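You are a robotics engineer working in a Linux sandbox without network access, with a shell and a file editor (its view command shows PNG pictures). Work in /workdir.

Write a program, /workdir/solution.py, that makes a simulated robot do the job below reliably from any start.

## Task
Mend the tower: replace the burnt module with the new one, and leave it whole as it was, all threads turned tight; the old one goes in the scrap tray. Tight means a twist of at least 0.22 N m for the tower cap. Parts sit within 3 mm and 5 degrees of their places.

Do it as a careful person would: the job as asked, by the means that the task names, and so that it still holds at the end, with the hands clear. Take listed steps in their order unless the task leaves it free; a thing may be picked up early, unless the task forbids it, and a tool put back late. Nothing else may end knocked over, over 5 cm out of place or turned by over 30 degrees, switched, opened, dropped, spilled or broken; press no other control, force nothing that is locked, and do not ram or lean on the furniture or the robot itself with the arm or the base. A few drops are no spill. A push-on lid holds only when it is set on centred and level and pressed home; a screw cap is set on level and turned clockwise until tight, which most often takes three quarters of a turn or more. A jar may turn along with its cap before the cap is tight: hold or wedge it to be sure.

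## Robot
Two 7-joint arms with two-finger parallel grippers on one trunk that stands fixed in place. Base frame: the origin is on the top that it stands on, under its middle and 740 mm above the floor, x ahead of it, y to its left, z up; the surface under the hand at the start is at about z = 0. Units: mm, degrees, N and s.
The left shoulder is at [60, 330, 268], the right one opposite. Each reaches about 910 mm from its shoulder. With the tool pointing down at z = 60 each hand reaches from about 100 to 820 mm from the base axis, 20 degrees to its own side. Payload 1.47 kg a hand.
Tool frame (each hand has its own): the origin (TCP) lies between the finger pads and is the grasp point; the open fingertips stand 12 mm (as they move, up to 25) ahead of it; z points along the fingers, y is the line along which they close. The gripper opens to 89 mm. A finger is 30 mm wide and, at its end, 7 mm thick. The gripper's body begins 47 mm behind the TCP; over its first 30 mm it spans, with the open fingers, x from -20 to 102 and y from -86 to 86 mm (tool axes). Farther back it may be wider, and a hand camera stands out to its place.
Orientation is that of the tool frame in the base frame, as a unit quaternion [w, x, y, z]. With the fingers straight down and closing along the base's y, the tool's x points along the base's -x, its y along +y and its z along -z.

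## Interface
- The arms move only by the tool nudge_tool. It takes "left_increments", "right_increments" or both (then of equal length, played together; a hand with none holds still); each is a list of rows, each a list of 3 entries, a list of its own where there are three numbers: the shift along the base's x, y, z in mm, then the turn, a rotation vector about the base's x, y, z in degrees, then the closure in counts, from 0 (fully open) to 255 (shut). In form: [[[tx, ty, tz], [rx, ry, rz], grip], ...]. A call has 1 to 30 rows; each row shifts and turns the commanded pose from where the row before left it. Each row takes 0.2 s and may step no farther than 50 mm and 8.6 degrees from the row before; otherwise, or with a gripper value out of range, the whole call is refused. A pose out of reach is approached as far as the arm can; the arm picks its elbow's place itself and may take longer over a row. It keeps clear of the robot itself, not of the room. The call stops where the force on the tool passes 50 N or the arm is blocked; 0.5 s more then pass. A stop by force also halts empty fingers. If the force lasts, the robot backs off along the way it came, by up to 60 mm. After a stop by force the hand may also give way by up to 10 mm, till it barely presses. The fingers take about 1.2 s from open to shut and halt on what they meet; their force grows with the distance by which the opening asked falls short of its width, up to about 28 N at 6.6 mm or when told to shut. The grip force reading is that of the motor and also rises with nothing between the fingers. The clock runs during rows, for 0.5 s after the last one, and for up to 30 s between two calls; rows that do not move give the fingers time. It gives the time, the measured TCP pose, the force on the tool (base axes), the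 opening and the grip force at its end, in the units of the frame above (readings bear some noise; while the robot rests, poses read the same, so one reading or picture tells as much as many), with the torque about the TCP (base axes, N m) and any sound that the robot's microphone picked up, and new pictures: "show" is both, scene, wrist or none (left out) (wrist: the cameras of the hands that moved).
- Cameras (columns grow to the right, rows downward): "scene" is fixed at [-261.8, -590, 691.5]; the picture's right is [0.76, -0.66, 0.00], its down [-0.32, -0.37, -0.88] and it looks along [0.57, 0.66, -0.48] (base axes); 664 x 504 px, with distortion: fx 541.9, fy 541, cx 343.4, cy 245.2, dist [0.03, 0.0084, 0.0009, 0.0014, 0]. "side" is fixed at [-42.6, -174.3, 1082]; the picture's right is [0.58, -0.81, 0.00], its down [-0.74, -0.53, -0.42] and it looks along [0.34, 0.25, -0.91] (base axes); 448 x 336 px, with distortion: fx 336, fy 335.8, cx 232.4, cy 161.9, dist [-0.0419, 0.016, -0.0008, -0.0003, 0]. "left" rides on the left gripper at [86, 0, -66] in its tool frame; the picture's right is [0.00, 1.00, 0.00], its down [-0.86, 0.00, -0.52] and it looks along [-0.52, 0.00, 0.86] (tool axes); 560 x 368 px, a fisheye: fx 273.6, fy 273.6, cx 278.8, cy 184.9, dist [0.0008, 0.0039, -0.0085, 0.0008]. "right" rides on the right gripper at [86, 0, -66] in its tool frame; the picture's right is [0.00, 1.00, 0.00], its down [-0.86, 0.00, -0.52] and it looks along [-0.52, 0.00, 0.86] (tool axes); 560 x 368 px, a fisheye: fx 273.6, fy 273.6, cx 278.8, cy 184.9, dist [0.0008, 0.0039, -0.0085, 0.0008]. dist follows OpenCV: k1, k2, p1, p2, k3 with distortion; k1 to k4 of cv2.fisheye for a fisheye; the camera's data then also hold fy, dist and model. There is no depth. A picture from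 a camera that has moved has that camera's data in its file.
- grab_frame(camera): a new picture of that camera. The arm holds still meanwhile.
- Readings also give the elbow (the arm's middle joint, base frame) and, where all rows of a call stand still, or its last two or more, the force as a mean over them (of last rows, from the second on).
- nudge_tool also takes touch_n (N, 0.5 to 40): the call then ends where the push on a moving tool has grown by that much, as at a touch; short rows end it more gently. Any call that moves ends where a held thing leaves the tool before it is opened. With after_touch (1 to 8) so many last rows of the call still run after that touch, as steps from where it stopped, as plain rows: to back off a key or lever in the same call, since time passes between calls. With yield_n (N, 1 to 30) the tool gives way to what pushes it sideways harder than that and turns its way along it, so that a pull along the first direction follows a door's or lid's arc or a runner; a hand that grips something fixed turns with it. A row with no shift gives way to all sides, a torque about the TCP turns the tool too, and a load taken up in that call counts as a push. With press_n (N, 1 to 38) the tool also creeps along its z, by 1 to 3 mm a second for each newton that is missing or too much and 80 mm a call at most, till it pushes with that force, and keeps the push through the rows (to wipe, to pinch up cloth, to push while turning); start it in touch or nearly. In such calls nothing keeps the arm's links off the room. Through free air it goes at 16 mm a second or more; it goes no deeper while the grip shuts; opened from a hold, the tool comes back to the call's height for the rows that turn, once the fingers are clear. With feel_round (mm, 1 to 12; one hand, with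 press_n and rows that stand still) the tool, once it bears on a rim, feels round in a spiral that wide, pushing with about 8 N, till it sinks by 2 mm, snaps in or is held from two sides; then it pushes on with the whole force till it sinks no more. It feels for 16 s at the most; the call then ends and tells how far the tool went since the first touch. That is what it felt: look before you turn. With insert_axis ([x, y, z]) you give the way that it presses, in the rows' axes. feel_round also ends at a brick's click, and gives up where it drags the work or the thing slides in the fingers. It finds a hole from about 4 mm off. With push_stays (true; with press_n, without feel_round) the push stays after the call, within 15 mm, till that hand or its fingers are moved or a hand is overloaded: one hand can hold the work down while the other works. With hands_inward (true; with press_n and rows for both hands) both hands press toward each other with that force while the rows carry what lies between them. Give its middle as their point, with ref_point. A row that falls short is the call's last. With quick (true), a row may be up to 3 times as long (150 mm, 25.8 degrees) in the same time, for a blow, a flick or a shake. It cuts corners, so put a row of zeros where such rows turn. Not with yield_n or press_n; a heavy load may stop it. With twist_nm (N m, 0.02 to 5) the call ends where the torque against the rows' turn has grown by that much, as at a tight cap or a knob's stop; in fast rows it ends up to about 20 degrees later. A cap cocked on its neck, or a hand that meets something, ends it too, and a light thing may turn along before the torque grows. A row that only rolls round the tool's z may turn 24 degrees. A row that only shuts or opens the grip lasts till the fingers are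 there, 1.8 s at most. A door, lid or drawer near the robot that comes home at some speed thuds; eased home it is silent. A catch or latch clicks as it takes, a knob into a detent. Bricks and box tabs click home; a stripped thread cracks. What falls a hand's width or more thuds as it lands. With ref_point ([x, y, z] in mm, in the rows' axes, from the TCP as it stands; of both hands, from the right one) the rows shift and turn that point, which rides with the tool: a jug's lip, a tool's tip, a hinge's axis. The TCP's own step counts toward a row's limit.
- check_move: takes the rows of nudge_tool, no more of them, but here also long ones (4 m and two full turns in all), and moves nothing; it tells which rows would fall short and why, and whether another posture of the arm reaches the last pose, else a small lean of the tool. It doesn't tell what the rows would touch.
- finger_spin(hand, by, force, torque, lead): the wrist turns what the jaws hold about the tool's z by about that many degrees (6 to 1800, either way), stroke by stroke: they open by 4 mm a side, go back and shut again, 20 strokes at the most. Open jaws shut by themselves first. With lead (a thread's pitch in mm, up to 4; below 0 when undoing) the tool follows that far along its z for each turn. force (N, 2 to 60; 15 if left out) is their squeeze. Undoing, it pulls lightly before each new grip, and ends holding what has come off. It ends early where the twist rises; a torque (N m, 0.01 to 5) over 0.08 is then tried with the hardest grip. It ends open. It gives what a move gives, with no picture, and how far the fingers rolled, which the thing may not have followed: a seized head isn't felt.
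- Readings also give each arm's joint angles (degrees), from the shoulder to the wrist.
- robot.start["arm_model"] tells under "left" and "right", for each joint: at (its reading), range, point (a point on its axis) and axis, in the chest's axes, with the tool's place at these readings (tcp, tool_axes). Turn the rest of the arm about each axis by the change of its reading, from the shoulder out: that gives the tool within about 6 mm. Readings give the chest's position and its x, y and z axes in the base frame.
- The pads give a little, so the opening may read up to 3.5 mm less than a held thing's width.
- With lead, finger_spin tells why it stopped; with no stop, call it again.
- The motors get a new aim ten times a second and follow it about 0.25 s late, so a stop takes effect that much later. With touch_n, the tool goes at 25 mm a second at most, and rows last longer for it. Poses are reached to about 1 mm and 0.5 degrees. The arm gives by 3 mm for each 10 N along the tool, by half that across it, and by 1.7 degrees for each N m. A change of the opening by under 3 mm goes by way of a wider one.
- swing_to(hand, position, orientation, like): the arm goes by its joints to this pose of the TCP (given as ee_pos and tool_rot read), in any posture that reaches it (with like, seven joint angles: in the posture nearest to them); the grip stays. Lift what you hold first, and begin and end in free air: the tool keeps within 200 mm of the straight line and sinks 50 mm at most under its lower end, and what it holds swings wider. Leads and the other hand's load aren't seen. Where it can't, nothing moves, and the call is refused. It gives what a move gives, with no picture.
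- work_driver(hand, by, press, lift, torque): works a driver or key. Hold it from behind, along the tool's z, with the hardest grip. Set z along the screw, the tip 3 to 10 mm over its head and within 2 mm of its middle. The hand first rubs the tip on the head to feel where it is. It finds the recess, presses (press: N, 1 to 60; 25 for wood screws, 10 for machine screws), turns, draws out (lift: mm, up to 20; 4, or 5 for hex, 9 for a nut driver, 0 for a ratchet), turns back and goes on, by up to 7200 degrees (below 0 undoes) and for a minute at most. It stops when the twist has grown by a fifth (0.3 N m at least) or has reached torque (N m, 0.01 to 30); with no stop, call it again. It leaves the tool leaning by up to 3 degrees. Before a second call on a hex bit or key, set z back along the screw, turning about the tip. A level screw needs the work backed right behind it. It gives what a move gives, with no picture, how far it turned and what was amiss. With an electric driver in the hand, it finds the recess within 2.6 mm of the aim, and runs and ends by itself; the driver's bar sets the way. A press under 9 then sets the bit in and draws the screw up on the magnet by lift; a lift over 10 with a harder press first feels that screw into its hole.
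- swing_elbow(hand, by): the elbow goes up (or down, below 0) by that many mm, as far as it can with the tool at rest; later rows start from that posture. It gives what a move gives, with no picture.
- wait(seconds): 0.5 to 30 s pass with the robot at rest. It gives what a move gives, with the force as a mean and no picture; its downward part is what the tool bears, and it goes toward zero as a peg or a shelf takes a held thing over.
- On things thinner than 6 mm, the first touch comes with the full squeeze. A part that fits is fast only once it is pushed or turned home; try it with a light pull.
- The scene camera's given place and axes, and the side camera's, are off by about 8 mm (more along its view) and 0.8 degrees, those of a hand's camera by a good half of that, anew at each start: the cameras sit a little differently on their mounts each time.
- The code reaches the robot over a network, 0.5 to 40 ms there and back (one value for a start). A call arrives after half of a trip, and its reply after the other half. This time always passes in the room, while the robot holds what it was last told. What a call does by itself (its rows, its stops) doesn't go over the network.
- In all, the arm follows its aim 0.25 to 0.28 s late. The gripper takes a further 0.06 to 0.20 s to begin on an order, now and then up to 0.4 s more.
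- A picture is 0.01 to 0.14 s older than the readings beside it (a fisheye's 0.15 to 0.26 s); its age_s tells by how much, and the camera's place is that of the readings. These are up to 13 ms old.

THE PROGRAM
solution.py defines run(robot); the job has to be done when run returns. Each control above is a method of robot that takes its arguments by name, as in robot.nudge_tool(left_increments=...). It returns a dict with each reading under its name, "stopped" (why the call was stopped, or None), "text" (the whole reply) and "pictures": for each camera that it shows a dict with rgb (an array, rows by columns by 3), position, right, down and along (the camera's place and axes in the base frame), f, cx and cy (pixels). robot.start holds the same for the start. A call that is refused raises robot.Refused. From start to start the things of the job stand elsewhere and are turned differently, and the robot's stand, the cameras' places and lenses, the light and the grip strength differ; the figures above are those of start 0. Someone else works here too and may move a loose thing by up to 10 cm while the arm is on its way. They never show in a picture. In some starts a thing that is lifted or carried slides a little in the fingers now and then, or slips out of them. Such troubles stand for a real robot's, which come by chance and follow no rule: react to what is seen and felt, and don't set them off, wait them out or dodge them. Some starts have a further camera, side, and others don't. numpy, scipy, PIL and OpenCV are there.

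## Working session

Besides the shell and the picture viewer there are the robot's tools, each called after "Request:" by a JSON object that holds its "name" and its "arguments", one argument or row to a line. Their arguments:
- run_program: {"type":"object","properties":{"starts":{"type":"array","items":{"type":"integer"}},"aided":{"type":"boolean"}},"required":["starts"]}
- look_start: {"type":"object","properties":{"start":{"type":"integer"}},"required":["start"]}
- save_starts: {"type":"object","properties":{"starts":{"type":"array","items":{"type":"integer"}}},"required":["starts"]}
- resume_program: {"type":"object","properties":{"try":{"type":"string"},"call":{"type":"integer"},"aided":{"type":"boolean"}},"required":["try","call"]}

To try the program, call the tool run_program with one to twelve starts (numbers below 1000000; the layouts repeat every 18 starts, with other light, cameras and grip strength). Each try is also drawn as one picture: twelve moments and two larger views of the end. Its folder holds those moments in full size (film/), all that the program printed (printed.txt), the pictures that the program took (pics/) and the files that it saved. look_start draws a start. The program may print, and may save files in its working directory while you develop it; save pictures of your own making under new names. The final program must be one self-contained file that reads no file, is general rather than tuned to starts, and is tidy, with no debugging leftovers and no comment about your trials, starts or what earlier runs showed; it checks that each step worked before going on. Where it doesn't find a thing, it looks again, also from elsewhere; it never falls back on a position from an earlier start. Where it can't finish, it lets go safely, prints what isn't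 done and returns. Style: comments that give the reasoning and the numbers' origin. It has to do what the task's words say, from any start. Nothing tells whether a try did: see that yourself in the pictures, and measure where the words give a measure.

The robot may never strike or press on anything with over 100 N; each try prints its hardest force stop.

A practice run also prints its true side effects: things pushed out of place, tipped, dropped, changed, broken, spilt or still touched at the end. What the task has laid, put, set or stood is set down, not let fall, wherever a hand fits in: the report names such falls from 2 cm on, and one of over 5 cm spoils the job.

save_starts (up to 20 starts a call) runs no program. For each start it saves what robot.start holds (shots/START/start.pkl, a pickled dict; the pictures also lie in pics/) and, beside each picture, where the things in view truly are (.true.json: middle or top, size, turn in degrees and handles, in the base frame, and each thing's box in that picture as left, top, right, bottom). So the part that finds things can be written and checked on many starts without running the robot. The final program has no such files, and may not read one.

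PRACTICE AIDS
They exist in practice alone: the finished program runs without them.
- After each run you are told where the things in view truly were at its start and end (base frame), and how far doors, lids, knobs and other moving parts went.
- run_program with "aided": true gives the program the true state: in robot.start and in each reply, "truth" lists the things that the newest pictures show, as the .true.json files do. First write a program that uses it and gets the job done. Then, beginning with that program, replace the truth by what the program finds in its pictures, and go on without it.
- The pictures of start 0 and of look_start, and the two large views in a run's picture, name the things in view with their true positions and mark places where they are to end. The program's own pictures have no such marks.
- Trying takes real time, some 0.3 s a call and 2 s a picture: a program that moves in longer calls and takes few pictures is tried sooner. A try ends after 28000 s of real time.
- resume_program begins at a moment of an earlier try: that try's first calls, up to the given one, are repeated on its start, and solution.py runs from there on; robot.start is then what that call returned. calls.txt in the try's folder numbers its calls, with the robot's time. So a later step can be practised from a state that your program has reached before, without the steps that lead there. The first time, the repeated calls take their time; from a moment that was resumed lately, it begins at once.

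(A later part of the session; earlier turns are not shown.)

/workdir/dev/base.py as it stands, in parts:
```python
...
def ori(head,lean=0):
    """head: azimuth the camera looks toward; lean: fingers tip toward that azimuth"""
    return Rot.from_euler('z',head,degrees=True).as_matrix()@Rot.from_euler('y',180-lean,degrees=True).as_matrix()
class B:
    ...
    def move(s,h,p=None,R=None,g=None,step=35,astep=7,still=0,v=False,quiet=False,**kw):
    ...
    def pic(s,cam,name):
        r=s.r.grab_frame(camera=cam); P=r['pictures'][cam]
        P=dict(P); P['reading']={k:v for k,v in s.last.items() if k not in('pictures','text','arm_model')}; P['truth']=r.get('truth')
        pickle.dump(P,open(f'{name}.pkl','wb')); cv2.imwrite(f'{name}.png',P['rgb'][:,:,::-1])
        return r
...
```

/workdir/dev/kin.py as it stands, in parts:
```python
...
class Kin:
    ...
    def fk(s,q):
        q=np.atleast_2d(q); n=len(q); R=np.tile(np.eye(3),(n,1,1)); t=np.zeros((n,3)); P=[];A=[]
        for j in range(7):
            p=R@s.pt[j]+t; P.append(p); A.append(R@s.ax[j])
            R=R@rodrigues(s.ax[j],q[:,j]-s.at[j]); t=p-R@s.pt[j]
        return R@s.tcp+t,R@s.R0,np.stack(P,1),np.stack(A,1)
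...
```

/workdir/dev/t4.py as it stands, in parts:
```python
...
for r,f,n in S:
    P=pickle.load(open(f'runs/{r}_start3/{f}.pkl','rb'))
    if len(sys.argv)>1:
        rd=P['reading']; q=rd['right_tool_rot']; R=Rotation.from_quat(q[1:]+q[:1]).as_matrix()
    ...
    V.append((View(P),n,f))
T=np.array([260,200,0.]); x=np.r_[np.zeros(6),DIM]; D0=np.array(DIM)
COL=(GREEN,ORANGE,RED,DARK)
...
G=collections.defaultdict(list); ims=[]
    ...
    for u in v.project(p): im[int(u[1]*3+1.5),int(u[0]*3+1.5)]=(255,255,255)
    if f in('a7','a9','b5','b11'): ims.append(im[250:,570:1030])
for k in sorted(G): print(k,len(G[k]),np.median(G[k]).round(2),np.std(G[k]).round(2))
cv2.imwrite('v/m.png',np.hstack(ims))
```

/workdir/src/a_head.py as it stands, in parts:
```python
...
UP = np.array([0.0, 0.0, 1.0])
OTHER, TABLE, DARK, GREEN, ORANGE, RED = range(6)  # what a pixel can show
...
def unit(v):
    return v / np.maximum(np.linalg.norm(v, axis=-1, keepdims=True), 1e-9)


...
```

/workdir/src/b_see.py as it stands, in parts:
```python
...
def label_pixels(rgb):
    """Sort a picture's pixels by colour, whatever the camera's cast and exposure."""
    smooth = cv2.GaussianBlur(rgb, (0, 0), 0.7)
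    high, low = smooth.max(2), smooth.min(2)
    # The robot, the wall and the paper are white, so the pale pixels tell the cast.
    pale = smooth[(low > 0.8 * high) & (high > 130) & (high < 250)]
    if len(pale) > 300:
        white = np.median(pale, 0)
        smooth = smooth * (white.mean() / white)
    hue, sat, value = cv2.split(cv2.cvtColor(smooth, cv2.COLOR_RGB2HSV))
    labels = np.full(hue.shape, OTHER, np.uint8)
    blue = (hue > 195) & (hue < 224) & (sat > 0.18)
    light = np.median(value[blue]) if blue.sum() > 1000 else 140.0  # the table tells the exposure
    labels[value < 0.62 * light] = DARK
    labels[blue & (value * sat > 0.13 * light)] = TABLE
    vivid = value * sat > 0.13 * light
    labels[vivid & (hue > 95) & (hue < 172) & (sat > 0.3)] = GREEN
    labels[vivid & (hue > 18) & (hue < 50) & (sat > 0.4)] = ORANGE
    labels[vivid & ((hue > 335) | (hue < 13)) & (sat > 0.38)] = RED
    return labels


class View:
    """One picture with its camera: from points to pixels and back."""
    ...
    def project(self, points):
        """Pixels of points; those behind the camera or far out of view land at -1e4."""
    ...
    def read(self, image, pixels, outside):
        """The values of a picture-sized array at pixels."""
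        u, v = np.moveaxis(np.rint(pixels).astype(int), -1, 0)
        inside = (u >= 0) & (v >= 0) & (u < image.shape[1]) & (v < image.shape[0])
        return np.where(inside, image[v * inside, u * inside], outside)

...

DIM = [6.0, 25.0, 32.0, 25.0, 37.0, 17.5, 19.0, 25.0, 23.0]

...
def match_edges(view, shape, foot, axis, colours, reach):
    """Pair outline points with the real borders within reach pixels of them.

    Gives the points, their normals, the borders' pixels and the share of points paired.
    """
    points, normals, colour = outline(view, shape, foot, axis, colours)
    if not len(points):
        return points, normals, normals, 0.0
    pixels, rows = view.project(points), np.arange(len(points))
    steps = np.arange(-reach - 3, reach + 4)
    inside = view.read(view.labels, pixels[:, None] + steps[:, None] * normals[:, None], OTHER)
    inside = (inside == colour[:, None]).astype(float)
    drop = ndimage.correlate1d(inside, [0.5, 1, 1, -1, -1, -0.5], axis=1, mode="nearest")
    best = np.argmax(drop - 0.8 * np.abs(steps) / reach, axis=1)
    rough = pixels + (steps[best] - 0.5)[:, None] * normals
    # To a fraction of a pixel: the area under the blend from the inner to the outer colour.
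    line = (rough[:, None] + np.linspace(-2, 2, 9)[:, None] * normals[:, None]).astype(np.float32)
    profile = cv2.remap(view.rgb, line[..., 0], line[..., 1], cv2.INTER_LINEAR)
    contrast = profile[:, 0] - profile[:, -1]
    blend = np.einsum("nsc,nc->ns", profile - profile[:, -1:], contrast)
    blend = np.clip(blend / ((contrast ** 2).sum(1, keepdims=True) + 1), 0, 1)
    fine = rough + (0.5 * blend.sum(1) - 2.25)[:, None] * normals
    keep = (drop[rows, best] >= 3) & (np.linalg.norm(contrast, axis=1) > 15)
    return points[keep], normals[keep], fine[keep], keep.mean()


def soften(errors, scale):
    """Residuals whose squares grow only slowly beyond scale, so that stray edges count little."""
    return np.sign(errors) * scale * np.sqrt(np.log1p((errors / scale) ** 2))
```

View /workdir/v/m.png

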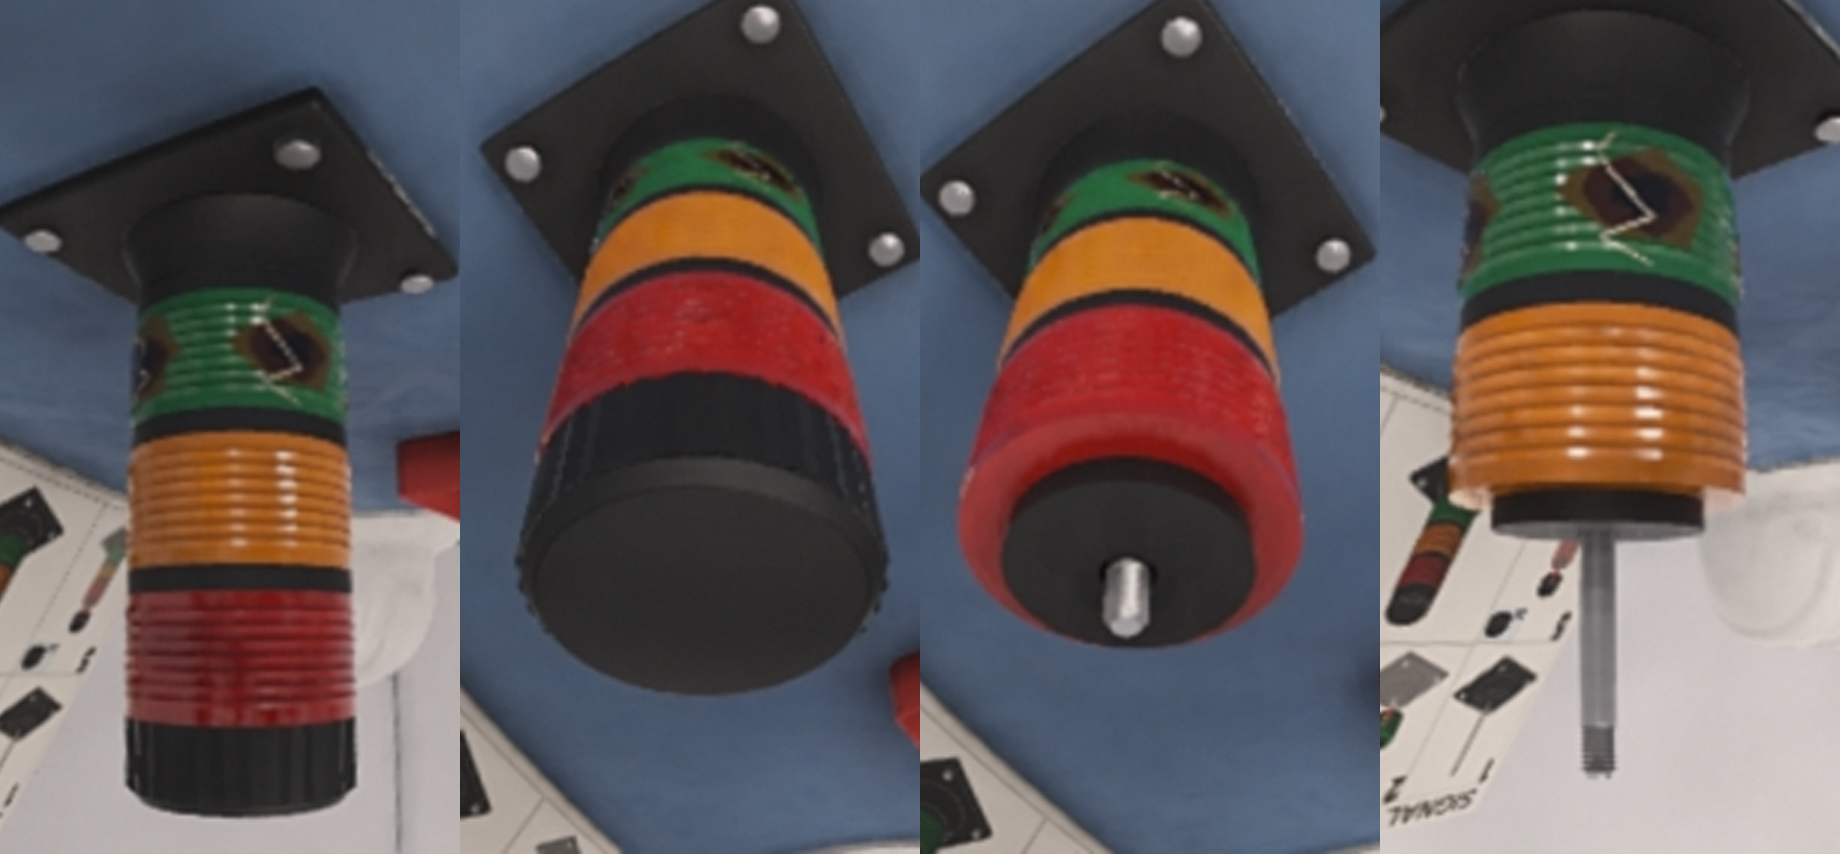

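```bash
cd /workdir; sed -i 's/drop\[rows, best\] >= 3/drop[rows, best] >= 2/' src/b_see.py; python3 dev/t4.py x 2>&1| sed -n 6,20p; python3 dev/t4.py 2>&1| tail -n +6
```

```text
3 [ 6.01 -3.    4.    0.28  0.81  0.64] 0.8275638091794797
a4 264 0.46 [-1.76 -5.49  3.98] [-0.27  0.62] 0.56
a6 451 0.8 [ 0.07 -0.12  1.54] [0.7  0.95] 0.61
a7 323 0.6 [ 0.39 -2.75 -2.17] [-1.98 -8.77] 0.62
a8 374 0.73 [ 0.13 -2.09  4.11] [ 0.81 -1.07] 0.68
a9 389 0.75 [-0.9  -0.43  1.37] [-0.52  0.05] 0.69
b4 439 0.79 [-1.08 -0.56  1.32] [-0.62 -0.11] 0.53
b5 410 0.75 [ 1.11 -0.3   0.47] [ 1.32 -0.08] 0.51
b2 316 0.57 [-1.06 -3.77 -0.37] [-1.13 -3.87] 0.59
b9 271 0.68 [-0.48 -1.85  2.31] [ 0.21 -1.09] 0.55
b10 279 0.74 [-1.38 -0.29  0.58] [-1.17  0.01] 0.56
b11 268 0.75 [ 3.06  1.16 -0.54] [2.47 0.46] 0.72
c4 182 0.73 [-3.36 -0.76  1.2 ] [-2.73 -0.44] 0.36
c5 135 0.6 [-1.53 -0.21  0.81] [-0.55  0.27] 0.49
c6 143 0.71 [-2.04 -1.7   0.25] [-1.44 -1.25] 0.59
3 [ 7.23 -3.17  2.42  0.12  0.32  0.43] 0.8217824950469341
a4 273 0.47 [-2.01 -6.24  4.9 ] [-0.09  1.52] 0.54
a6 446 0.8 [-0.62 -1.37  2.89] [0.63 0.69] 0.58
a7 413 0.76 [-1.38 -4.55 -1.09] [-2.56 -7.12] 0.68
a8 372 0.72 [ 1.2  -0.25 -2.08] [ 0.86 -0.76] 0.56
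a9 388 0.75 [-1.8  -0.53  2.37] [-1.38  0.28] 0.65
b4 447 0.79 [-1.79 -0.87  2.84] [-0.93  0.1 ] 0.54
b5 410 0.74 [-0.14 -0.49  1.72] [0.43 0.31] 0.5
b2 314 0.57 [-1.43 -4.    0.92] [-1.23 -3.72] 0.56
b9 270 0.67 [-0.76 -2.22  3.14] [ 0.14 -1.09] 0.54
b10 275 0.72 [-2.3  -0.46  2.09] [-1.81  0.6 ] 0.52
b11 272 0.77 [1.28 0.08 0.38] [1.69 0.56] 0.7
c4 186 0.73 [-4.28 -1.81  2.39] [-3.01 -1.23] 0.39
c5 135 0.6 [-3.49 -1.09  2.42] [-0.72  0.19] 0.46
c6 147 0.73 [-4.   -2.07  1.55] [-0.05 -0.23] 0.63
(0, np.float64(3.0), 'sil') 10 -0.05 0.8
(0, np.float64(17.5), 'sil') 20 -0.41 1.42
(0, np.float64(25.0), 'sil') 610 0.32 1.33
(5, np.float64(3.0), 'far') 2 4.43 0.05
(5, np.float64(3.0), 'near') 3 -5.47 2.71
(5, np.float64(17.5), 'far') 183 0.11 1.12
(5, np.float64(17.5), 'near') 70 0.48 1.39
(5, np.float64(25.0), 'near') 56 0.22 1.27
(6, np.float64(25.0), 'far') 10 0.88 0.5
(6, np.float64(25.0), 'near') 1576 0.24 1.6
(32, np.float64(3.0), 'near') 1 0.64 0.0
(32, np.float64(17.5), 'far') 1 -3.65 0.0
(32, np.float64(17.5), 'near') 260 0.2 1.53
(32, np.float64(25.0), 'far') 171 -0.22 1.31
(32, np.float64(25.0), 'near') 1025 0.39 1.39
(100, np.float64(3.0), 'sil') 101 -0.2 0.86
(100, np.float64(17.5), 'sil') 12 -0.34 0.98
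(100, np.float64(25.0), 'sil') 71 -0.21 0.98
(137, np.float64(25.0), 'far') 50 -1.32 0.92
(137, np.float64(25.0), 'near') 29 -1.58 1.34
(139, np.float64(23.0), 'far') 61 -1.34 1.69
(139, np.float64(23.0), 'near') 26 -2.47 0.3
```

```bash
cd /workdir; cat > dev/e5.py <<'E'
def run(robot):
    b=B(robot); h='right'
    T=np.array([t for t in robot.start['truth'] if t['name']=='tower cap'][0]['centre'])*[1,1,0]
    b.move('left',[300,520,420],quiet=True)
    a=np.degrees(np.arctan2(T[1]+330,T[0]-60))
    i=0
    for dh,lean,z,back in ((-30,0,330,0),(-30,0,220,0),(-30,0,160,0),(-30,32,170,40),(-30,32,110,55),(-30,32,180,40),(-110,0,170,0),(-110,0,240,0),(-110,32,180,40),(-190,0,170,0),(-190,0,144,0),(-190,0,260,0)):
        u=np.array([np.cos(np.radians(a+dh)),np.sin(np.radians(a+dh)),0])
        b.move(h,T+[0,0,z]-u*back,ori(a+dh,lean),still=4,quiet=True); b.pic(h,f'k{i}'); i+=1
E
cat dev/base.py dev/e5.py > solution.py
```

```text
(no output)
```

Request:
{"name": "run_program", "arguments": {
  "starts": [0,23,24],
  "aided": true
}}

```text
start 0: the program ran to its end; ended at 31 s after 25 calls; force stops 0; side effects: none; picture: runs/009_start0/film.png
truly, at the start (base frame, mm): new module middle [221.0, -93.0, 19.0], turned 39.0 degrees; orange module middle [210.0, 100.0, 72.0], turned -90.0 degrees; red module middle [210.0, 100.0, 104.0], turned -90.0 degrees; tower cap middle [210.0, 100.0, 128.0], turned -90.0 degrees; burnt module middle [210.0, 100.0, 41.0], turned -90.0 degrees; scrap top [200.0, 390.0, 4.0], turned -90.0 degrees; hard hat middle [430.0, 620.0, 70.0], turned -70.0 degrees; notebook middle [370.0, -450.0, 7.0], turned -96.0 degrees; tower leaflet middle [525.0, 201.0, 133.0], turned -87.0 degrees; scrap tray middle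 [200.0, 390.0, 15.0], turned -90.0 degrees
truly, at the end (base frame, mm): new module middle [221.0, -93.0, 19.0], turned 39.0 degrees; orange module middle [210.0, 100.0, 72.0], turned -90.0 degrees; red module middle [210.0, 100.0, 104.0], turned -90.0 degrees; tower cap middle [210.0, 100.0, 128.0], turned -90.0 degrees; burnt module middle [210.0, 100.0, 41.0], turned -90.0 degrees; scrap top [200.0, 390.0, 4.0], turned -90.0 degrees; tower leaflet middle [525.0, 201.0, 133.0], turned -87.0 degrees; scrap tray middle [200.0, 390.0, 15.0], turned -90.0 degrees; hard hat middle [430.0, 620.0, 70.0], turned -70.0 degrees
     ['right hand out of reach, approached as far as the arm can: row 4 (row 4: the arm would meet the other arm; short by 10.0 mm and 4.0 degrees)']

start 23: the program ran to its end; ended at 13 s after 25 calls; force stops 0; side effects: none; picture: runs/009_start23/film.png
truly, at the start (base frame, mm): new module middle [343.0, -76.0, 19.0], turned -83.0 degrees; orange module middle [210.0, 200.0, 72.0], turned -90.0 degrees; red module middle [210.0, 200.0, 104.0], turned -90.0 degrees; tower cap middle [210.0, 200.0, 128.0], turned -90.0 degrees; burnt module middle [210.0, 200.0, 41.0], turned -90.0 degrees; scrap top [200.0, 490.0, 4.0], turned -90.0 degrees; tower leaflet middle [541.0, 278.0, 133.0], turned -89.0 degrees; scrap tray middle [200.0, 490.0, 15.0], turned -90.0 degrees; hard hat middle [430.0, 720.0, 70.0], turned -70.0 degrees
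truly, at the end (base frame, mm): new module middle [343.0, -76.0, 19.0], turned -83.0 degrees; orange module middle [210.0, 200.0, 72.0], turned -90.0 degrees; red module middle [210.0, 200.0, 104.0], turned -90.0 degrees; tower cap middle [210.0, 200.0, 128.0], turned -90.0 degrees; burnt module middle [210.0, 200.0, 41.0], turned -90.0 degrees; scrap top [200.0, 490.0, 4.0], turned -90.0 degrees; tower leaflet middle [541.0, 278.0, 133.0], turned -89.0 degrees; scrap tray middle [200.0, 490.0, 15.0], turned -90.0 degrees; hard hat middle [430.0, 720.0, 70.0], turned -70.0 degrees
     ['right hand out of reach, approached as far as the arm can: row 7 (row 7: the arm would meet the other arm; short by 4.0 mm and 1.0 degrees)']
     ['right hand out of reach, approached as far as the arm can: row 1 (row 1: the arm would meet the other arm; short by 24.0 mm and 0.0 degrees)']
     ['right hand out of reach, approached as far as the arm can: row 1 (row 1: the arm would meet the other arm; short by 33.0 mm and 0.0 degrees)']
     ['right hand out of reach, approached as far as the arm can: row 1 (row 1: the arm would meet the other arm; short by 33.0 mm and 6.0 degrees)']
     ['right hand out of reach, approached as far as the arm can: row 1 (row 1: the arm would meet the other arm; short by 33.0 mm and 5.0 degrees)']
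     ['right hand out of reach, approached as far as the arm can: row 1 (row 1: the arm would meet the other arm; short by 31.0 mm and 6.0 degrees)']
     ['right hand out of reach, approached as far as the arm can: row 1 (row 1: the arm would meet the other arm; short by 12.0 mm and 7.0 degrees)']
     ['right hand out of reach, approached as far as the arm can: row 1 (row 1: the arm would meet the other arm; short by 8.0 mm and 7.0 degrees)']
     ['right hand out of reach, approached as far as the arm can: row 1 (row 1: the arm would meet the other arm; short by 12.0 mm and 6.0 degrees)']
     ['right hand out of reach, approached as far as the arm can: row 1 (row 1: the arm would meet the other arm; short by 6.0 mm and 6.0 degrees)']
     ['right hand out of reach, approached as far as the arm can: row 1 (row 1: the arm would meet the other arm; short by 8.0 mm and 7.0 degrees)']
     ['right hand out of reach, approached as far as the arm can: row 6 (row 6: the arm would meet the other arm; short by 3.0 mm and 7.0 degrees)']

start 24: the program ran to its end; ended at 20 s after 25 calls; force stops 0; side effects: none; picture: runs/009_start24/film.png
truly, at the start (base frame, mm): new module middle [221.0, -5.0, 19.0], turned -153.0 degrees; orange module middle [260.0, 200.0, 72.0], turned -90.0 degrees; red module middle [260.0, 200.0, 104.0], turned -90.0 degrees; tower cap middle [260.0, 200.0, 128.0], turned -90.0 degrees; burnt module middle [260.0, 200.0, 41.0], turned -90.0 degrees; scrap top [250.0, 490.0, 4.0], turned -90.0 degrees; scrap tray middle [250.0, 490.0, 15.0], turned -90.0 degrees
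truly, at the end (base frame, mm): new module middle [221.0, -5.0, 19.0], turned -153.0 degrees; orange module middle [260.0, 200.0, 72.0], turned -90.0 degrees; red module middle [260.0, 200.0, 104.0], turned -90.0 degrees; tower cap middle [260.0, 200.0, 128.0], turned -90.0 degrees; burnt module middle [260.0, 200.0, 41.0], turned -90.0 degrees; scrap top [250.0, 490.0, 4.0], turned -90.0 degrees; scrap tray middle [250.0, 490.0, 15.0], turned -90.0 degrees; tower leaflet middle [587.0, 293.0, 133.0], turned -109.0 degrees
     ['right hand out of reach, approached as far as the arm can: row 10 (row 10: the arm would meet the other arm; short by 3.0 mm and 7.0 degrees)']
     ['right hand out of reach, approached as far as the arm can: row 1 (row 1: the arm would meet the other arm; short by 14.0 mm and 6.0 degrees)']
     ['right hand out of reach, approached as far as the arm can: row 1 (row 1: the arm would meet the other arm; short by 7.0 mm and 6.0 degrees)']
     ['right hand out of reach, approached as far as the arm can: row 1 (row 1: the arm would meet the other arm; short by 1.0 mm and 6.0 degrees)']
     ['right hand out of reach, approached as far as the arm can: row 1 (row 1: the arm would meet the other arm; short by 2.0 mm and 7.0 degrees)']
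     ['right hand out of reach, approached as far as the arm can: row 1 (row 1: the arm would meet the other arm; short by 5.0 mm and 7.0 degrees)']
```

```bash
cd /workdir; ls runs; python3 - <<'E'
s=open('dev/t4.py').read()
s=s.replace("V=[]\n","RUN=sys.argv[1]; S=[(0,f'k{i}',4) for i in range(12)]\nV=[]\n").replace("f'runs/{r}_start3/{f}.pkl'","f'{RUN}/{f}.pkl'").replace("len(sys.argv)>1","len(sys.argv)>2")
s=s.replace("T=np.array([260,200,0.]);","T=np.array([t for t in P['truth'] if t['name']=='tower cap'][0]['centre'])*[1,1,0];").replace("('a7','a9','b5','b11')","('k2','k4','k6','k10')")
s=s.replace("print(k,len","len(G[k])>20 and print(k,len")
open('dev/t4.py','w').write(s)
E
for r in runs/*_start0 runs/*_start23; do paste <(python3 dev/t4.py $r 2>&1| sed -n 6,18p) <(python3 dev/t4.py $r x 2>&1| sed -n 6,18p); done;  python3 dev/t4.py runs/*_start24 | tail -n +6
```

```text
002_start13
004_start3
005_start3
006_start3
007_start3
008_start3
009_start0
009_start23
009_start24
3 [ 2.64 -5.26 -3.39 -0.96  0.12  0.54] 0.7225461483780733	3 [ 1.1  -4.09 -1.38 -0.59  0.49 -0.  ] 0.590341881046107
k0 331 0.63 [ 1.06  1.52 -6.7 ] [-0.1   0.71] 0.48	k0 326 0.62 [ 1.31  0.82 -7.06] [0.11 0.02] 0.49
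k1 374 0.74 [ 0.18  1.24 -4.27] [-0.71  0.39] 0.54	k1 383 0.73 [-0.19 -0.37  1.84] [ 0.21 -0.02] 0.67
k2 397 0.75 [-1.47 -0.26  1.56] [-0.97  0.17] 0.61	k2 400 0.76 [-0.71 -0.53  1.68] [-0.2  -0.07] 0.6
k3 432 0.78 [-1.9  -0.44  1.  ] [-1.17  0.25] 0.61	k3 424 0.76 [-0.41  0.06  0.35] [-0.12  0.31] 0.56
k4 463 0.8 [-2.76 -1.08  1.25] [-0.66  0.86] 0.65	k4 444 0.77 [-0.68 -0.44  0.32] [-0.25 -0.02] 0.64
k5 438 0.78 [-2.02 -0.64  1.12] [-1.25  0.09] 0.57	k5 431 0.76 [-0.07 -0.18  0.07] [-0.01 -0.13] 0.54
k6 392 0.75 [-0.77 -0.07  0.91] [-0.47 -0.31] 0.59	k6 386 0.75 [-0.2   0.09  0.57] [-0.03 -0.06] 0.6
k7 358 0.68 [ 0.59 -1.35 -4.87] [-0.31 -0.54] 0.47	k7 355 0.68 [ 0.92 -1.12 -5.84] [-0.11 -0.15] 0.48
k8 413 0.76 [-0.88  0.38  1.07] [-0.33 -0.07] 0.57	k8 415 0.76 [ 0.11 -0.16  0.23] [ 0.23 -0.26] 0.56
k9 366 0.69 [-1.01 -0.68  0.84] [-1.19 -0.99] 0.54	k9 356 0.68 [0.11 0.2  0.44] [0.02 0.04] 0.54
k10 379 0.72 [-0.78 -0.36  1.17] [-1.09 -0.87] 0.54	k10 364 0.69 [0.1  0.26 0.26] [0.04 0.14] 0.54
k11 344 0.64 [-2.07 -2.39 -4.15] [-1.46 -1.48] 0.44	k11 324 0.6 [-1.01 -1.39 -5.6 ] [-0.2  -0.19] 0.47
3 [-2.01 -5.17 -7.01 -1.17 -1.05  1.44] 0.5365587947805596	3 [-12.7   -3.2   -5.61  -1.28   2.    -3.56] 0.5344713166085628
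k0 249 0.45 [-0.47 -0.47 -1.25] [-0.68 -0.69] 0.46	k0 257 0.47 [-0.38 -0.24 -1.75] [-0.64 -0.57] 0.49
k1 290 0.53 [ 0.21  0.48 -0.5 ] [0.13 0.38] 0.52	k1 303 0.55 [ 0.28  0.64 -0.83] [0.16 0.46] 0.54
k2 299 0.54 [ 0.09  0.12 -0.33] [0.04 0.06] 0.54	k2 300 0.55 [ 0.13  0.07 -0.15] [0.1  0.04] 0.52
k3 300 0.55 [ 0.1   0.13 -0.49] [0.02 0.03] 0.53	k3 300 0.55 [ 0.16  0.21 -0.43] [0.1  0.12] 0.51
k4 300 0.55 [ 0.09  0.1  -0.31] [0.04 0.04] 0.52	k4 296 0.54 [ 0.15  0.14 -0.16] [0.12 0.11] 0.51
k5 295 0.54 [ 0.17  0.15 -0.67] [0.06 0.02] 0.51	k5 299 0.55 [ 0.18  0.04 -0.16] [0.15 0.  ] 0.51
k6 302 0.55 [ 0.08  0.14 -0.42] [0.   0.05] 0.53	k6 306 0.56 [ 0.1   0.08 -0.3 ] [0.05 0.02] 0.53
k7 294 0.53 [ 0.14  0.15 -0.61] [0.04 0.03] 0.51	k7 295 0.54 [ 0.11  0.15 -0.13] [0.09 0.12] 0.5
k8 299 0.54 [ 0.04  0.19 -0.51] [-0.04  0.09] 0.53	k8 301 0.55 [ 0.08  0.06 -0.26] [0.04 0.  ] 0.52
k9 303 0.56 [0.06 0.02 0.33] [0.12 0.09] 0.51	k9 301 0.56 [-0.04  0.18 -0.24] [-0.07  0.13] 0.51
k10 304 0.56 [ 0.12 -0.02  0.49] [0.2  0.08] 0.51	k10 302 0.56 [ 0.03  0.17 -0.19] [0.   0.13] 0.53
k11 304 0.56 [-0.27 -0.1   0.92] [-0.04 -0.04] 0.55	k11 293 0.53 [-0.55 -0.34  1.09] [-0.26 -0.24] 0.53
3 [ 0.45 -6.59 -3.54 -0.93 -0.3   0.13] 0.6426835286327439
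k0 311 0.59 [ 1.79  1.44 -7.12] [0.67 0.48] 0.51
k1 373 0.75 [-0.46  0.06  0.8 ] [-0.28  0.23] 0.65
k2 386 0.74 [-1.21 -0.23  1.  ] [-0.87  0.04] 0.59
k3 421 0.76 [-0.92 -0.4   0.26] [-0.69 -0.21] 0.54
k4 447 0.78 [-1.74 -0.97  0.69] [-0.65 -0.06] 0.68
k5 424 0.77 [-0.81 -0.38  0.33] [-0.52 -0.13] 0.56
k6 385 0.71 [-0.29 -0.2   0.85] [ 0.21 -0.24] 0.61
k7 378 0.7 [-0.21 -0.32  0.86] [ 0.3  -0.35] 0.58
k8 383 0.71 [-0.19 -0.32  0.82] [ 0.31 -0.35] 0.57
k9 386 0.72 [-0.07 -0.06  0.55] [ 0.27 -0.08] 0.59
k10 379 0.71 [-0.24 -0.07  0.75] [ 0.22 -0.12] 0.58
k11 380 0.71 [-0.21 -0.08  0.67] [ 0.2  -0.12] 0.59
(0, np.float64(25.0), 'sil') 619 0.44 1.25
(5, np.float64(25.0), 'near') 88 -0.07 1.75
(6, np.float64(25.0), 'far') 30 0.49 0.76
(6, np.float64(25.0), 'near') 1758 0.23 1.06
(32, np.float64(25.0), 'near') 1552 0.29 0.68
(100, np.float64(25.0), 'sil') 186 -0.09 0.63
(137, np.float64(25.0), 'far') 161 -1.89 0.69
(137, np.float64(25.0), 'near') 75 -1.06 1.02
(139, np.float64(23.0), 'far') 112 -1.95 0.84
(139, np.float64(23.0), 'near') 29 -0.98 0.47
```

```bash
cd /workdir; python3 - <<'E'
s=open('src/b_see.py').read()
old=s[s.index("    rough = pixels + (steps[best]"):s.index("def soften")]
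new='''    border = pixels + (steps[best] - 0.5)[:, None] * normals
    # Labels bleed by a pixel or so. The true border is where the colour is half changed,
    # which the area under the blend from the inner to the outer colour tells.
    for _ in range(3):
        line = np.float32(border[:, None] + np.linspace(-2, 2, 9)[:, None] * normals[:, None])
        profile = cv2.remap(view.rgb, line[..., 0], line[..., 1], cv2.INTER_LINEAR)
        contrast = profile[:, 0] - profile[:, -1]
        blend = np.einsum("nsc,nc->ns", profile - profile[:, -1:], contrast)
        blend = np.clip(blend / ((contrast ** 2).sum(1, keepdims=True) + 1), 0, 1)
        border = border + (0.5 * blend.sum(1) - 2.25)[:, None] * normals
    keep = (drop[rows, best] >= 2) & (np.linalg.norm(contrast, axis=1) > 15)
    return points[keep], normals[keep], border[keep], keep.mean()


'''
s=s.replace(old,new).replace("DIM = [6.0, 25.0, 32.0, 25.0, 37.0, 17.5, 19.0, 25.0, 23.0]","DIM = [6.0, 25.0, 32.0, 25.0, 37.0, 17.5, 17.0, 25.0, 21.5]")
open('src/b_see.py','w').write(s)
s=open('dev/t4.py').read()
s=s.replace("S=[(0,f'k{i}',4) for i in range(12)]","S=[(0,f'k{i}',4) for i in (2,3,4,5,6,8,9,10)]")
open('dev/t4.py','w').write(s)
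E
python3 dev/t4.py runs/009_start0 x | tail -n +6
```

```text
3 [ 1.65 -4.27 -2.   -0.72  0.3   0.09] 0.526043503493474
k2 393 0.76 [ 0.    0.08 -0.35] [-0.11 -0.02] 0.47
k3 447 0.79 [-0.21  0.12  0.13] [-0.1   0.21] 0.51
k4 458 0.78 [-0.97 -0.8   0.69] [0.08 0.13] 0.55
k5 446 0.78 [ 0.1  -0.08 -0.19] [-0.05 -0.21] 0.48
k6 384 0.75 [ 0.39 -0.48 -1.24] [ 0.01 -0.13] 0.47
k8 418 0.77 [ 0.82 -0.75 -1.16] [ 0.21 -0.24] 0.46
k9 358 0.67 [-0.07 -0.14 -0.44] [0.02 0.03] 0.48
k10 370 0.7 [0.07 0.11 0.02] [0.06 0.11] 0.48
(0, np.float64(25.0), 'sil') 453 0.34 0.82
(5, np.float64(25.0), 'near') 61 0.11 0.92
(6, np.float64(25.0), 'near') 1234 0.12 0.61
(32, np.float64(17.5), 'near') 27 0.96 0.37
(32, np.float64(25.0), 'near') 1050 0.2 0.62
(100, np.float64(25.0), 'sil') 232 -0.13 0.63
(139, np.float64(21.5), 'far') 147 -0.92 0.9
(139, np.float64(21.5), 'near') 34 -0.8 0.2
```

View /workdir/v/m.png

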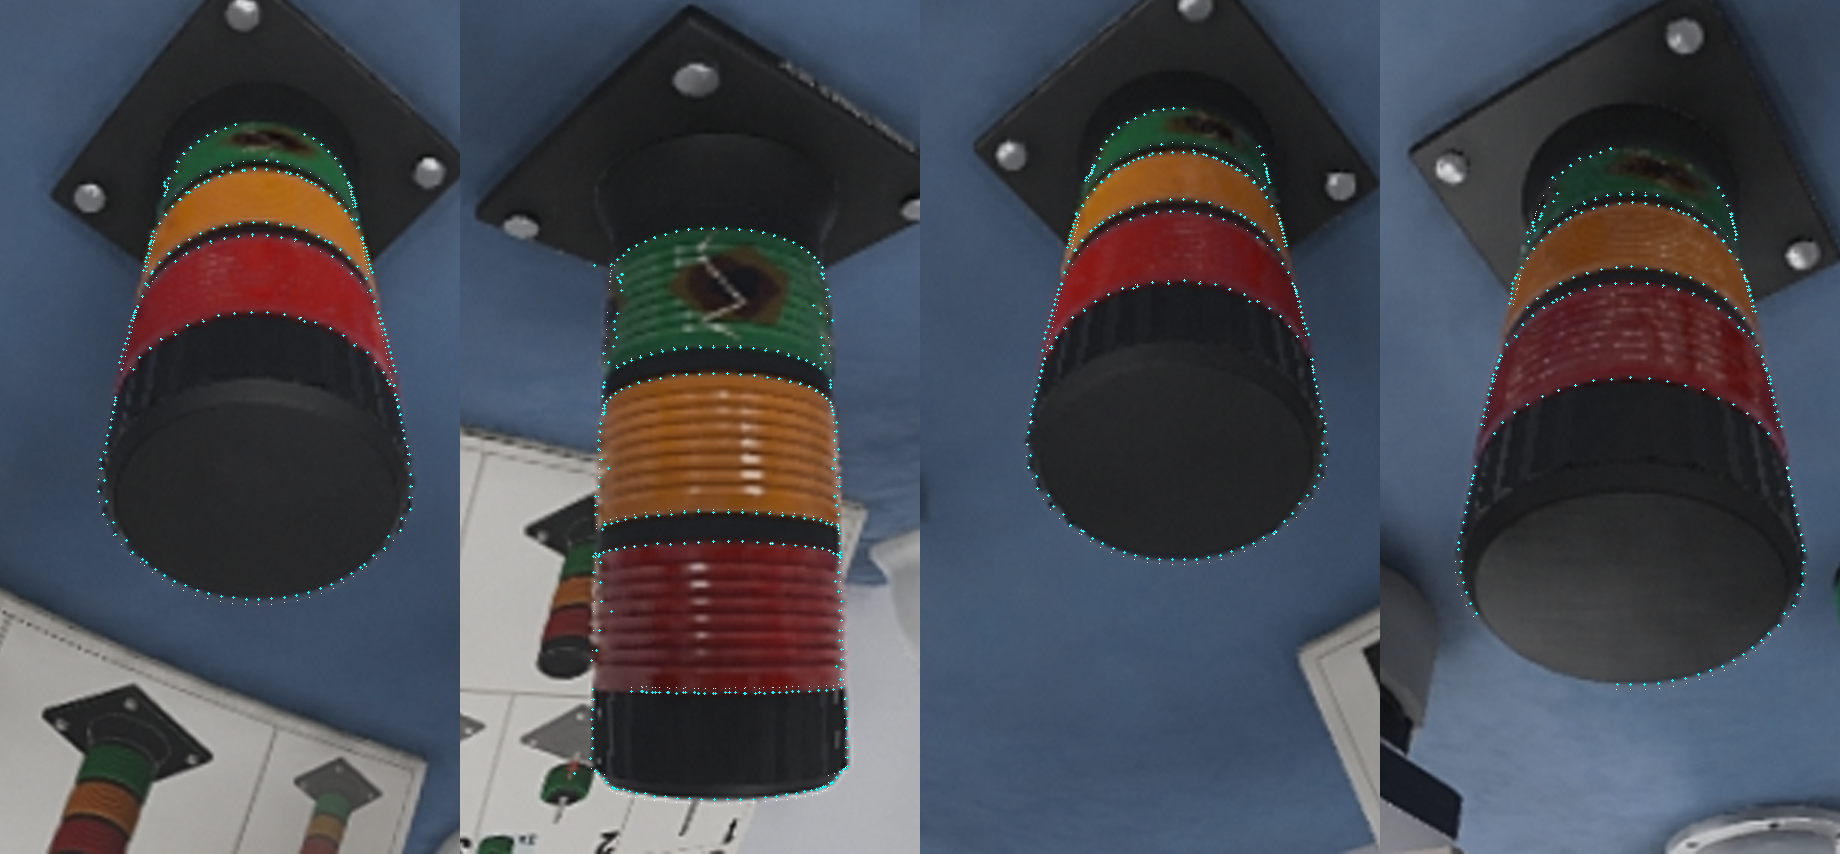

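Request:
{"name": "save_starts", "arguments": {
  "starts": [36,37,38,39,43,44,46,48,49,50,51,53,56,61,62,66,67,68,85,103]
}}

```text
shots/36: start.pkl, pics/000_scene.true.json, pics/000_right.true.json, pics/000_left.true.json, pics/000_side.true.json
shots/37: start.pkl, pics/000_scene.true.json, pics/000_right.true.json, pics/000_left.true.json, pics/000_side.true.json
shots/38: start.pkl, pics/000_scene.true.json, pics/000_right.true.json, pics/000_left.true.json, pics/000_side.true.json
shots/39: start.pkl, pics/000_scene.true.json, pics/000_right.true.json, pics/000_left.true.json, pics/000_side.true.json
shots/43: start.pkl, pics/000_scene.true.json, pics/000_right.true.json, pics/000_left.true.json, pics/000_side.true.json
shots/44: start.pkl, pics/000_scene.true.json, pics/000_right.true.json, pics/000_left.true.json, pics/000_side.true.json
shots/46: start.pkl, pics/000_scene.true.json, pics/000_right.true.json, pics/000_left.true.json, pics/000_side.true.json
shots/48: start.pkl, pics/000_scene.true.json, pics/000_right.true.json, pics/000_left.true.json, pics/000_side.true.json
shots/49: start.pkl, pics/000_scene.true.json, pics/000_right.true.json, pics/000_left.true.json, pics/000_side.true.json
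shots/50: start.pkl, pics/000_scene.true.json, pics/000_right.true.json, pics/000_left.true.json, pics/000_side.true.json
shots/51: start.pkl, pics/000_scene.true.json, pics/000_right.true.json, pics/000_left.true.json, pics/000_side.true.json
shots/53: start.pkl, pics/000_scene.true.json, pics/000_right.true.json, pics/000_left.true.json, pics/000_side.true.json
shots/56: start.pkl, pics/000_scene.true.json, pics/000_right.true.json, pics/000_left.true.json, pics/000_side.true.json
shots/61: start.pkl, pics/000_scene.true.json, pics/000_right.true.json, pics/000_left.true.json, pics/000_side.true.json
shots/62: start.pkl, pics/000_scene.true.json, pics/000_right.true.json, pics/000_left.true.json, pics/000_side.true.json
shots/66: start.pkl, pics/000_scene.true.json, pics/000_right.true.json, pics/000_left.true.json, pics/000_side.true.json
shots/67: start.pkl, pics/000_scene.true.json, pics/000_right.true.json, pics/000_left.true.json, pics/000_side.true.json
shots/68: start.pkl, pics/000_scene.true.json, pics/000_right.true.json, pics/000_left.true.json, pics/000_side.true.json
shots/85: start.pkl, pics/000_scene.true.json, pics/000_right.true.json, pics/000_left.true.json, pics/000_side.true.json
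shots/103: start.pkl, pics/000_scene.true.json, pics/000_right.true.json, pics/000_left.true.json, pics/000_side.true.json
```

```bash
cd /workdir; sed -i 's/value < 0.62 \* light/value < 0.95 * light/' src/b_see.py; cat > dev/t5.py <<'E'
exec(open('src/a_head.py').read()); exec(open('src/b_see.py').read())
Rot=Rotation; exec(open('dev/kin.py').read())
import pickle,glob,os
np.set_printoptions(suppress=True,precision=2,linewidth=200)
g=np.arange(-200,201,6.); G=np.stack(np.meshgrid(g,g,g,indexing='ij'),-1).reshape(-1,3)
def frames(P,A):
    up=unit(P[2]-P[1]); fore=unit(np.sign(A[4]@(P[4]-P[3]))*A[4]); 
    mk=lambda o,y,z:(o,np.column_stack([np.cross(y,z),y,z]))
    return [mk(P[1]-[0,0,70],A[1],UP),mk(P[1]+100*up,A[1],up),mk(P[2]-50*up,A[3],up),mk(P[4]-280*fore,A[3],fore),mk(P[4]-80*fore,A[5],fore),mk(P[4],A[5],unit(P[6]-P[4])@A[6]/abs(unit(P[6]-P[4])@A[6])*A[6])]
hit=np.zeros((2,8,len(G))); 
for f in glob.glob('shots/*/start.pkl'):
    d=pickle.load(open(f,'rb')); V=[View(p) for c,p in d['pictures'].items() if c in('scene','side')]
    for hi,h in enumerate(('left','right')):
        m=d['arm_model'][h]; F=frames(np.array(m['point'])+[0,0,268],np.array(m['axis']))+[(np.array([0,0,150. if hi==0 else 600]),np.eye(3))]
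        for v in V:
            for i,(o,R) in enumerate(F):
                hit[hi,i]+=v.read(v.labels,v.project(o+G@R.T),0)==TABLE
np.save('dev/hit.npy',hit)
for h in('left','right'):
    K=Kin(d['arm_model'][h],np.array([0,0,268.])); t,R,P,A=K.fk(np.zeros(7)); print(h,t,R.ravel(),P[0].round(0).tolist(),A[0].round(0).tolist())
E
python3 dev/t5.py; cat > dev/t6.py <<'E'
import numpy as np,cv2
H=np.load('dev/hit.npy').reshape(2,8,67,67,67)
rows=[]
for hi in (0,1):
  for ax in (0,1):
    ims=[]
    for i in range(7):
        m=H[hi,i].min(ax).T[::-1]
        im=cv2.applyColorMap(np.uint8(np.clip(m/8,0,1)*255),cv2.COLORMAP_VIRIDIS); im=cv2.resize(im,(268,268),interpolation=0)
        for k in range(-150,151,50):
            p=int((k+200)/6*4+2); c=(0,0,255) if k==0 else (128,128,128); im[:,p]=c; im[267-p]=c
        cv2.putText(im,f'{"LR"[hi]}{i+1} {"yx"[ax]}-z',(3,14),0,.5,(0,0,0),2); im[:,0]=0; im[0]=0; ims.append(im)
    rows.append(np.hstack(ims))
cv2.imwrite('v/m.png',np.vstack(rows))
E
python3 dev/t6.py
```

```text
left [[ -40.99  329.9  1150.29]] [-1.  0. -0. -0. -1. -0. -0. -0.  1.] [[60.0, 330.0, 268.0], [60.0, 330.0, 268.0], [60.0, 330.0, 561.0], [113.0, 330.0, 561.0], [35.0, 330.0, 903.0], [35.0, 330.0, 903.0], [-41.0, 330.0, 1000.0]] [[0.0, 0.0, -1.0], [-0.0, 1.0, 0.0], [0.0, 0.0, -1.0], [-0.0, 1.0, 0.0], [0.0, 0.0, -1.0], [-0.0, 1.0, 0.0], [0.0, 0.0, -1.0]]
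right [[ -41.01 -330.1  1150.31]] [-1.  0.  0. -0. -1. -0.  0. -0.  1.] [[60.0, -330.0, 268.0], [60.0, -330.0, 268.0], [60.0, -330.0, 561.0], [113.0, -330.0, 561.0], [35.0, -330.0, 903.0], [35.0, -330.0, 903.0], [-41.0, -330.0, 1001.0]] [[0.0, 0.0, 1.0], [0.0, 1.0, 0.0], [0.0, 0.0, 1.0], [-0.0, 1.0, 0.0], [0.0, -0.0, 1.0], [-0.0, 1.0, 0.0], [0.0, -0.0, 1.0]]
```

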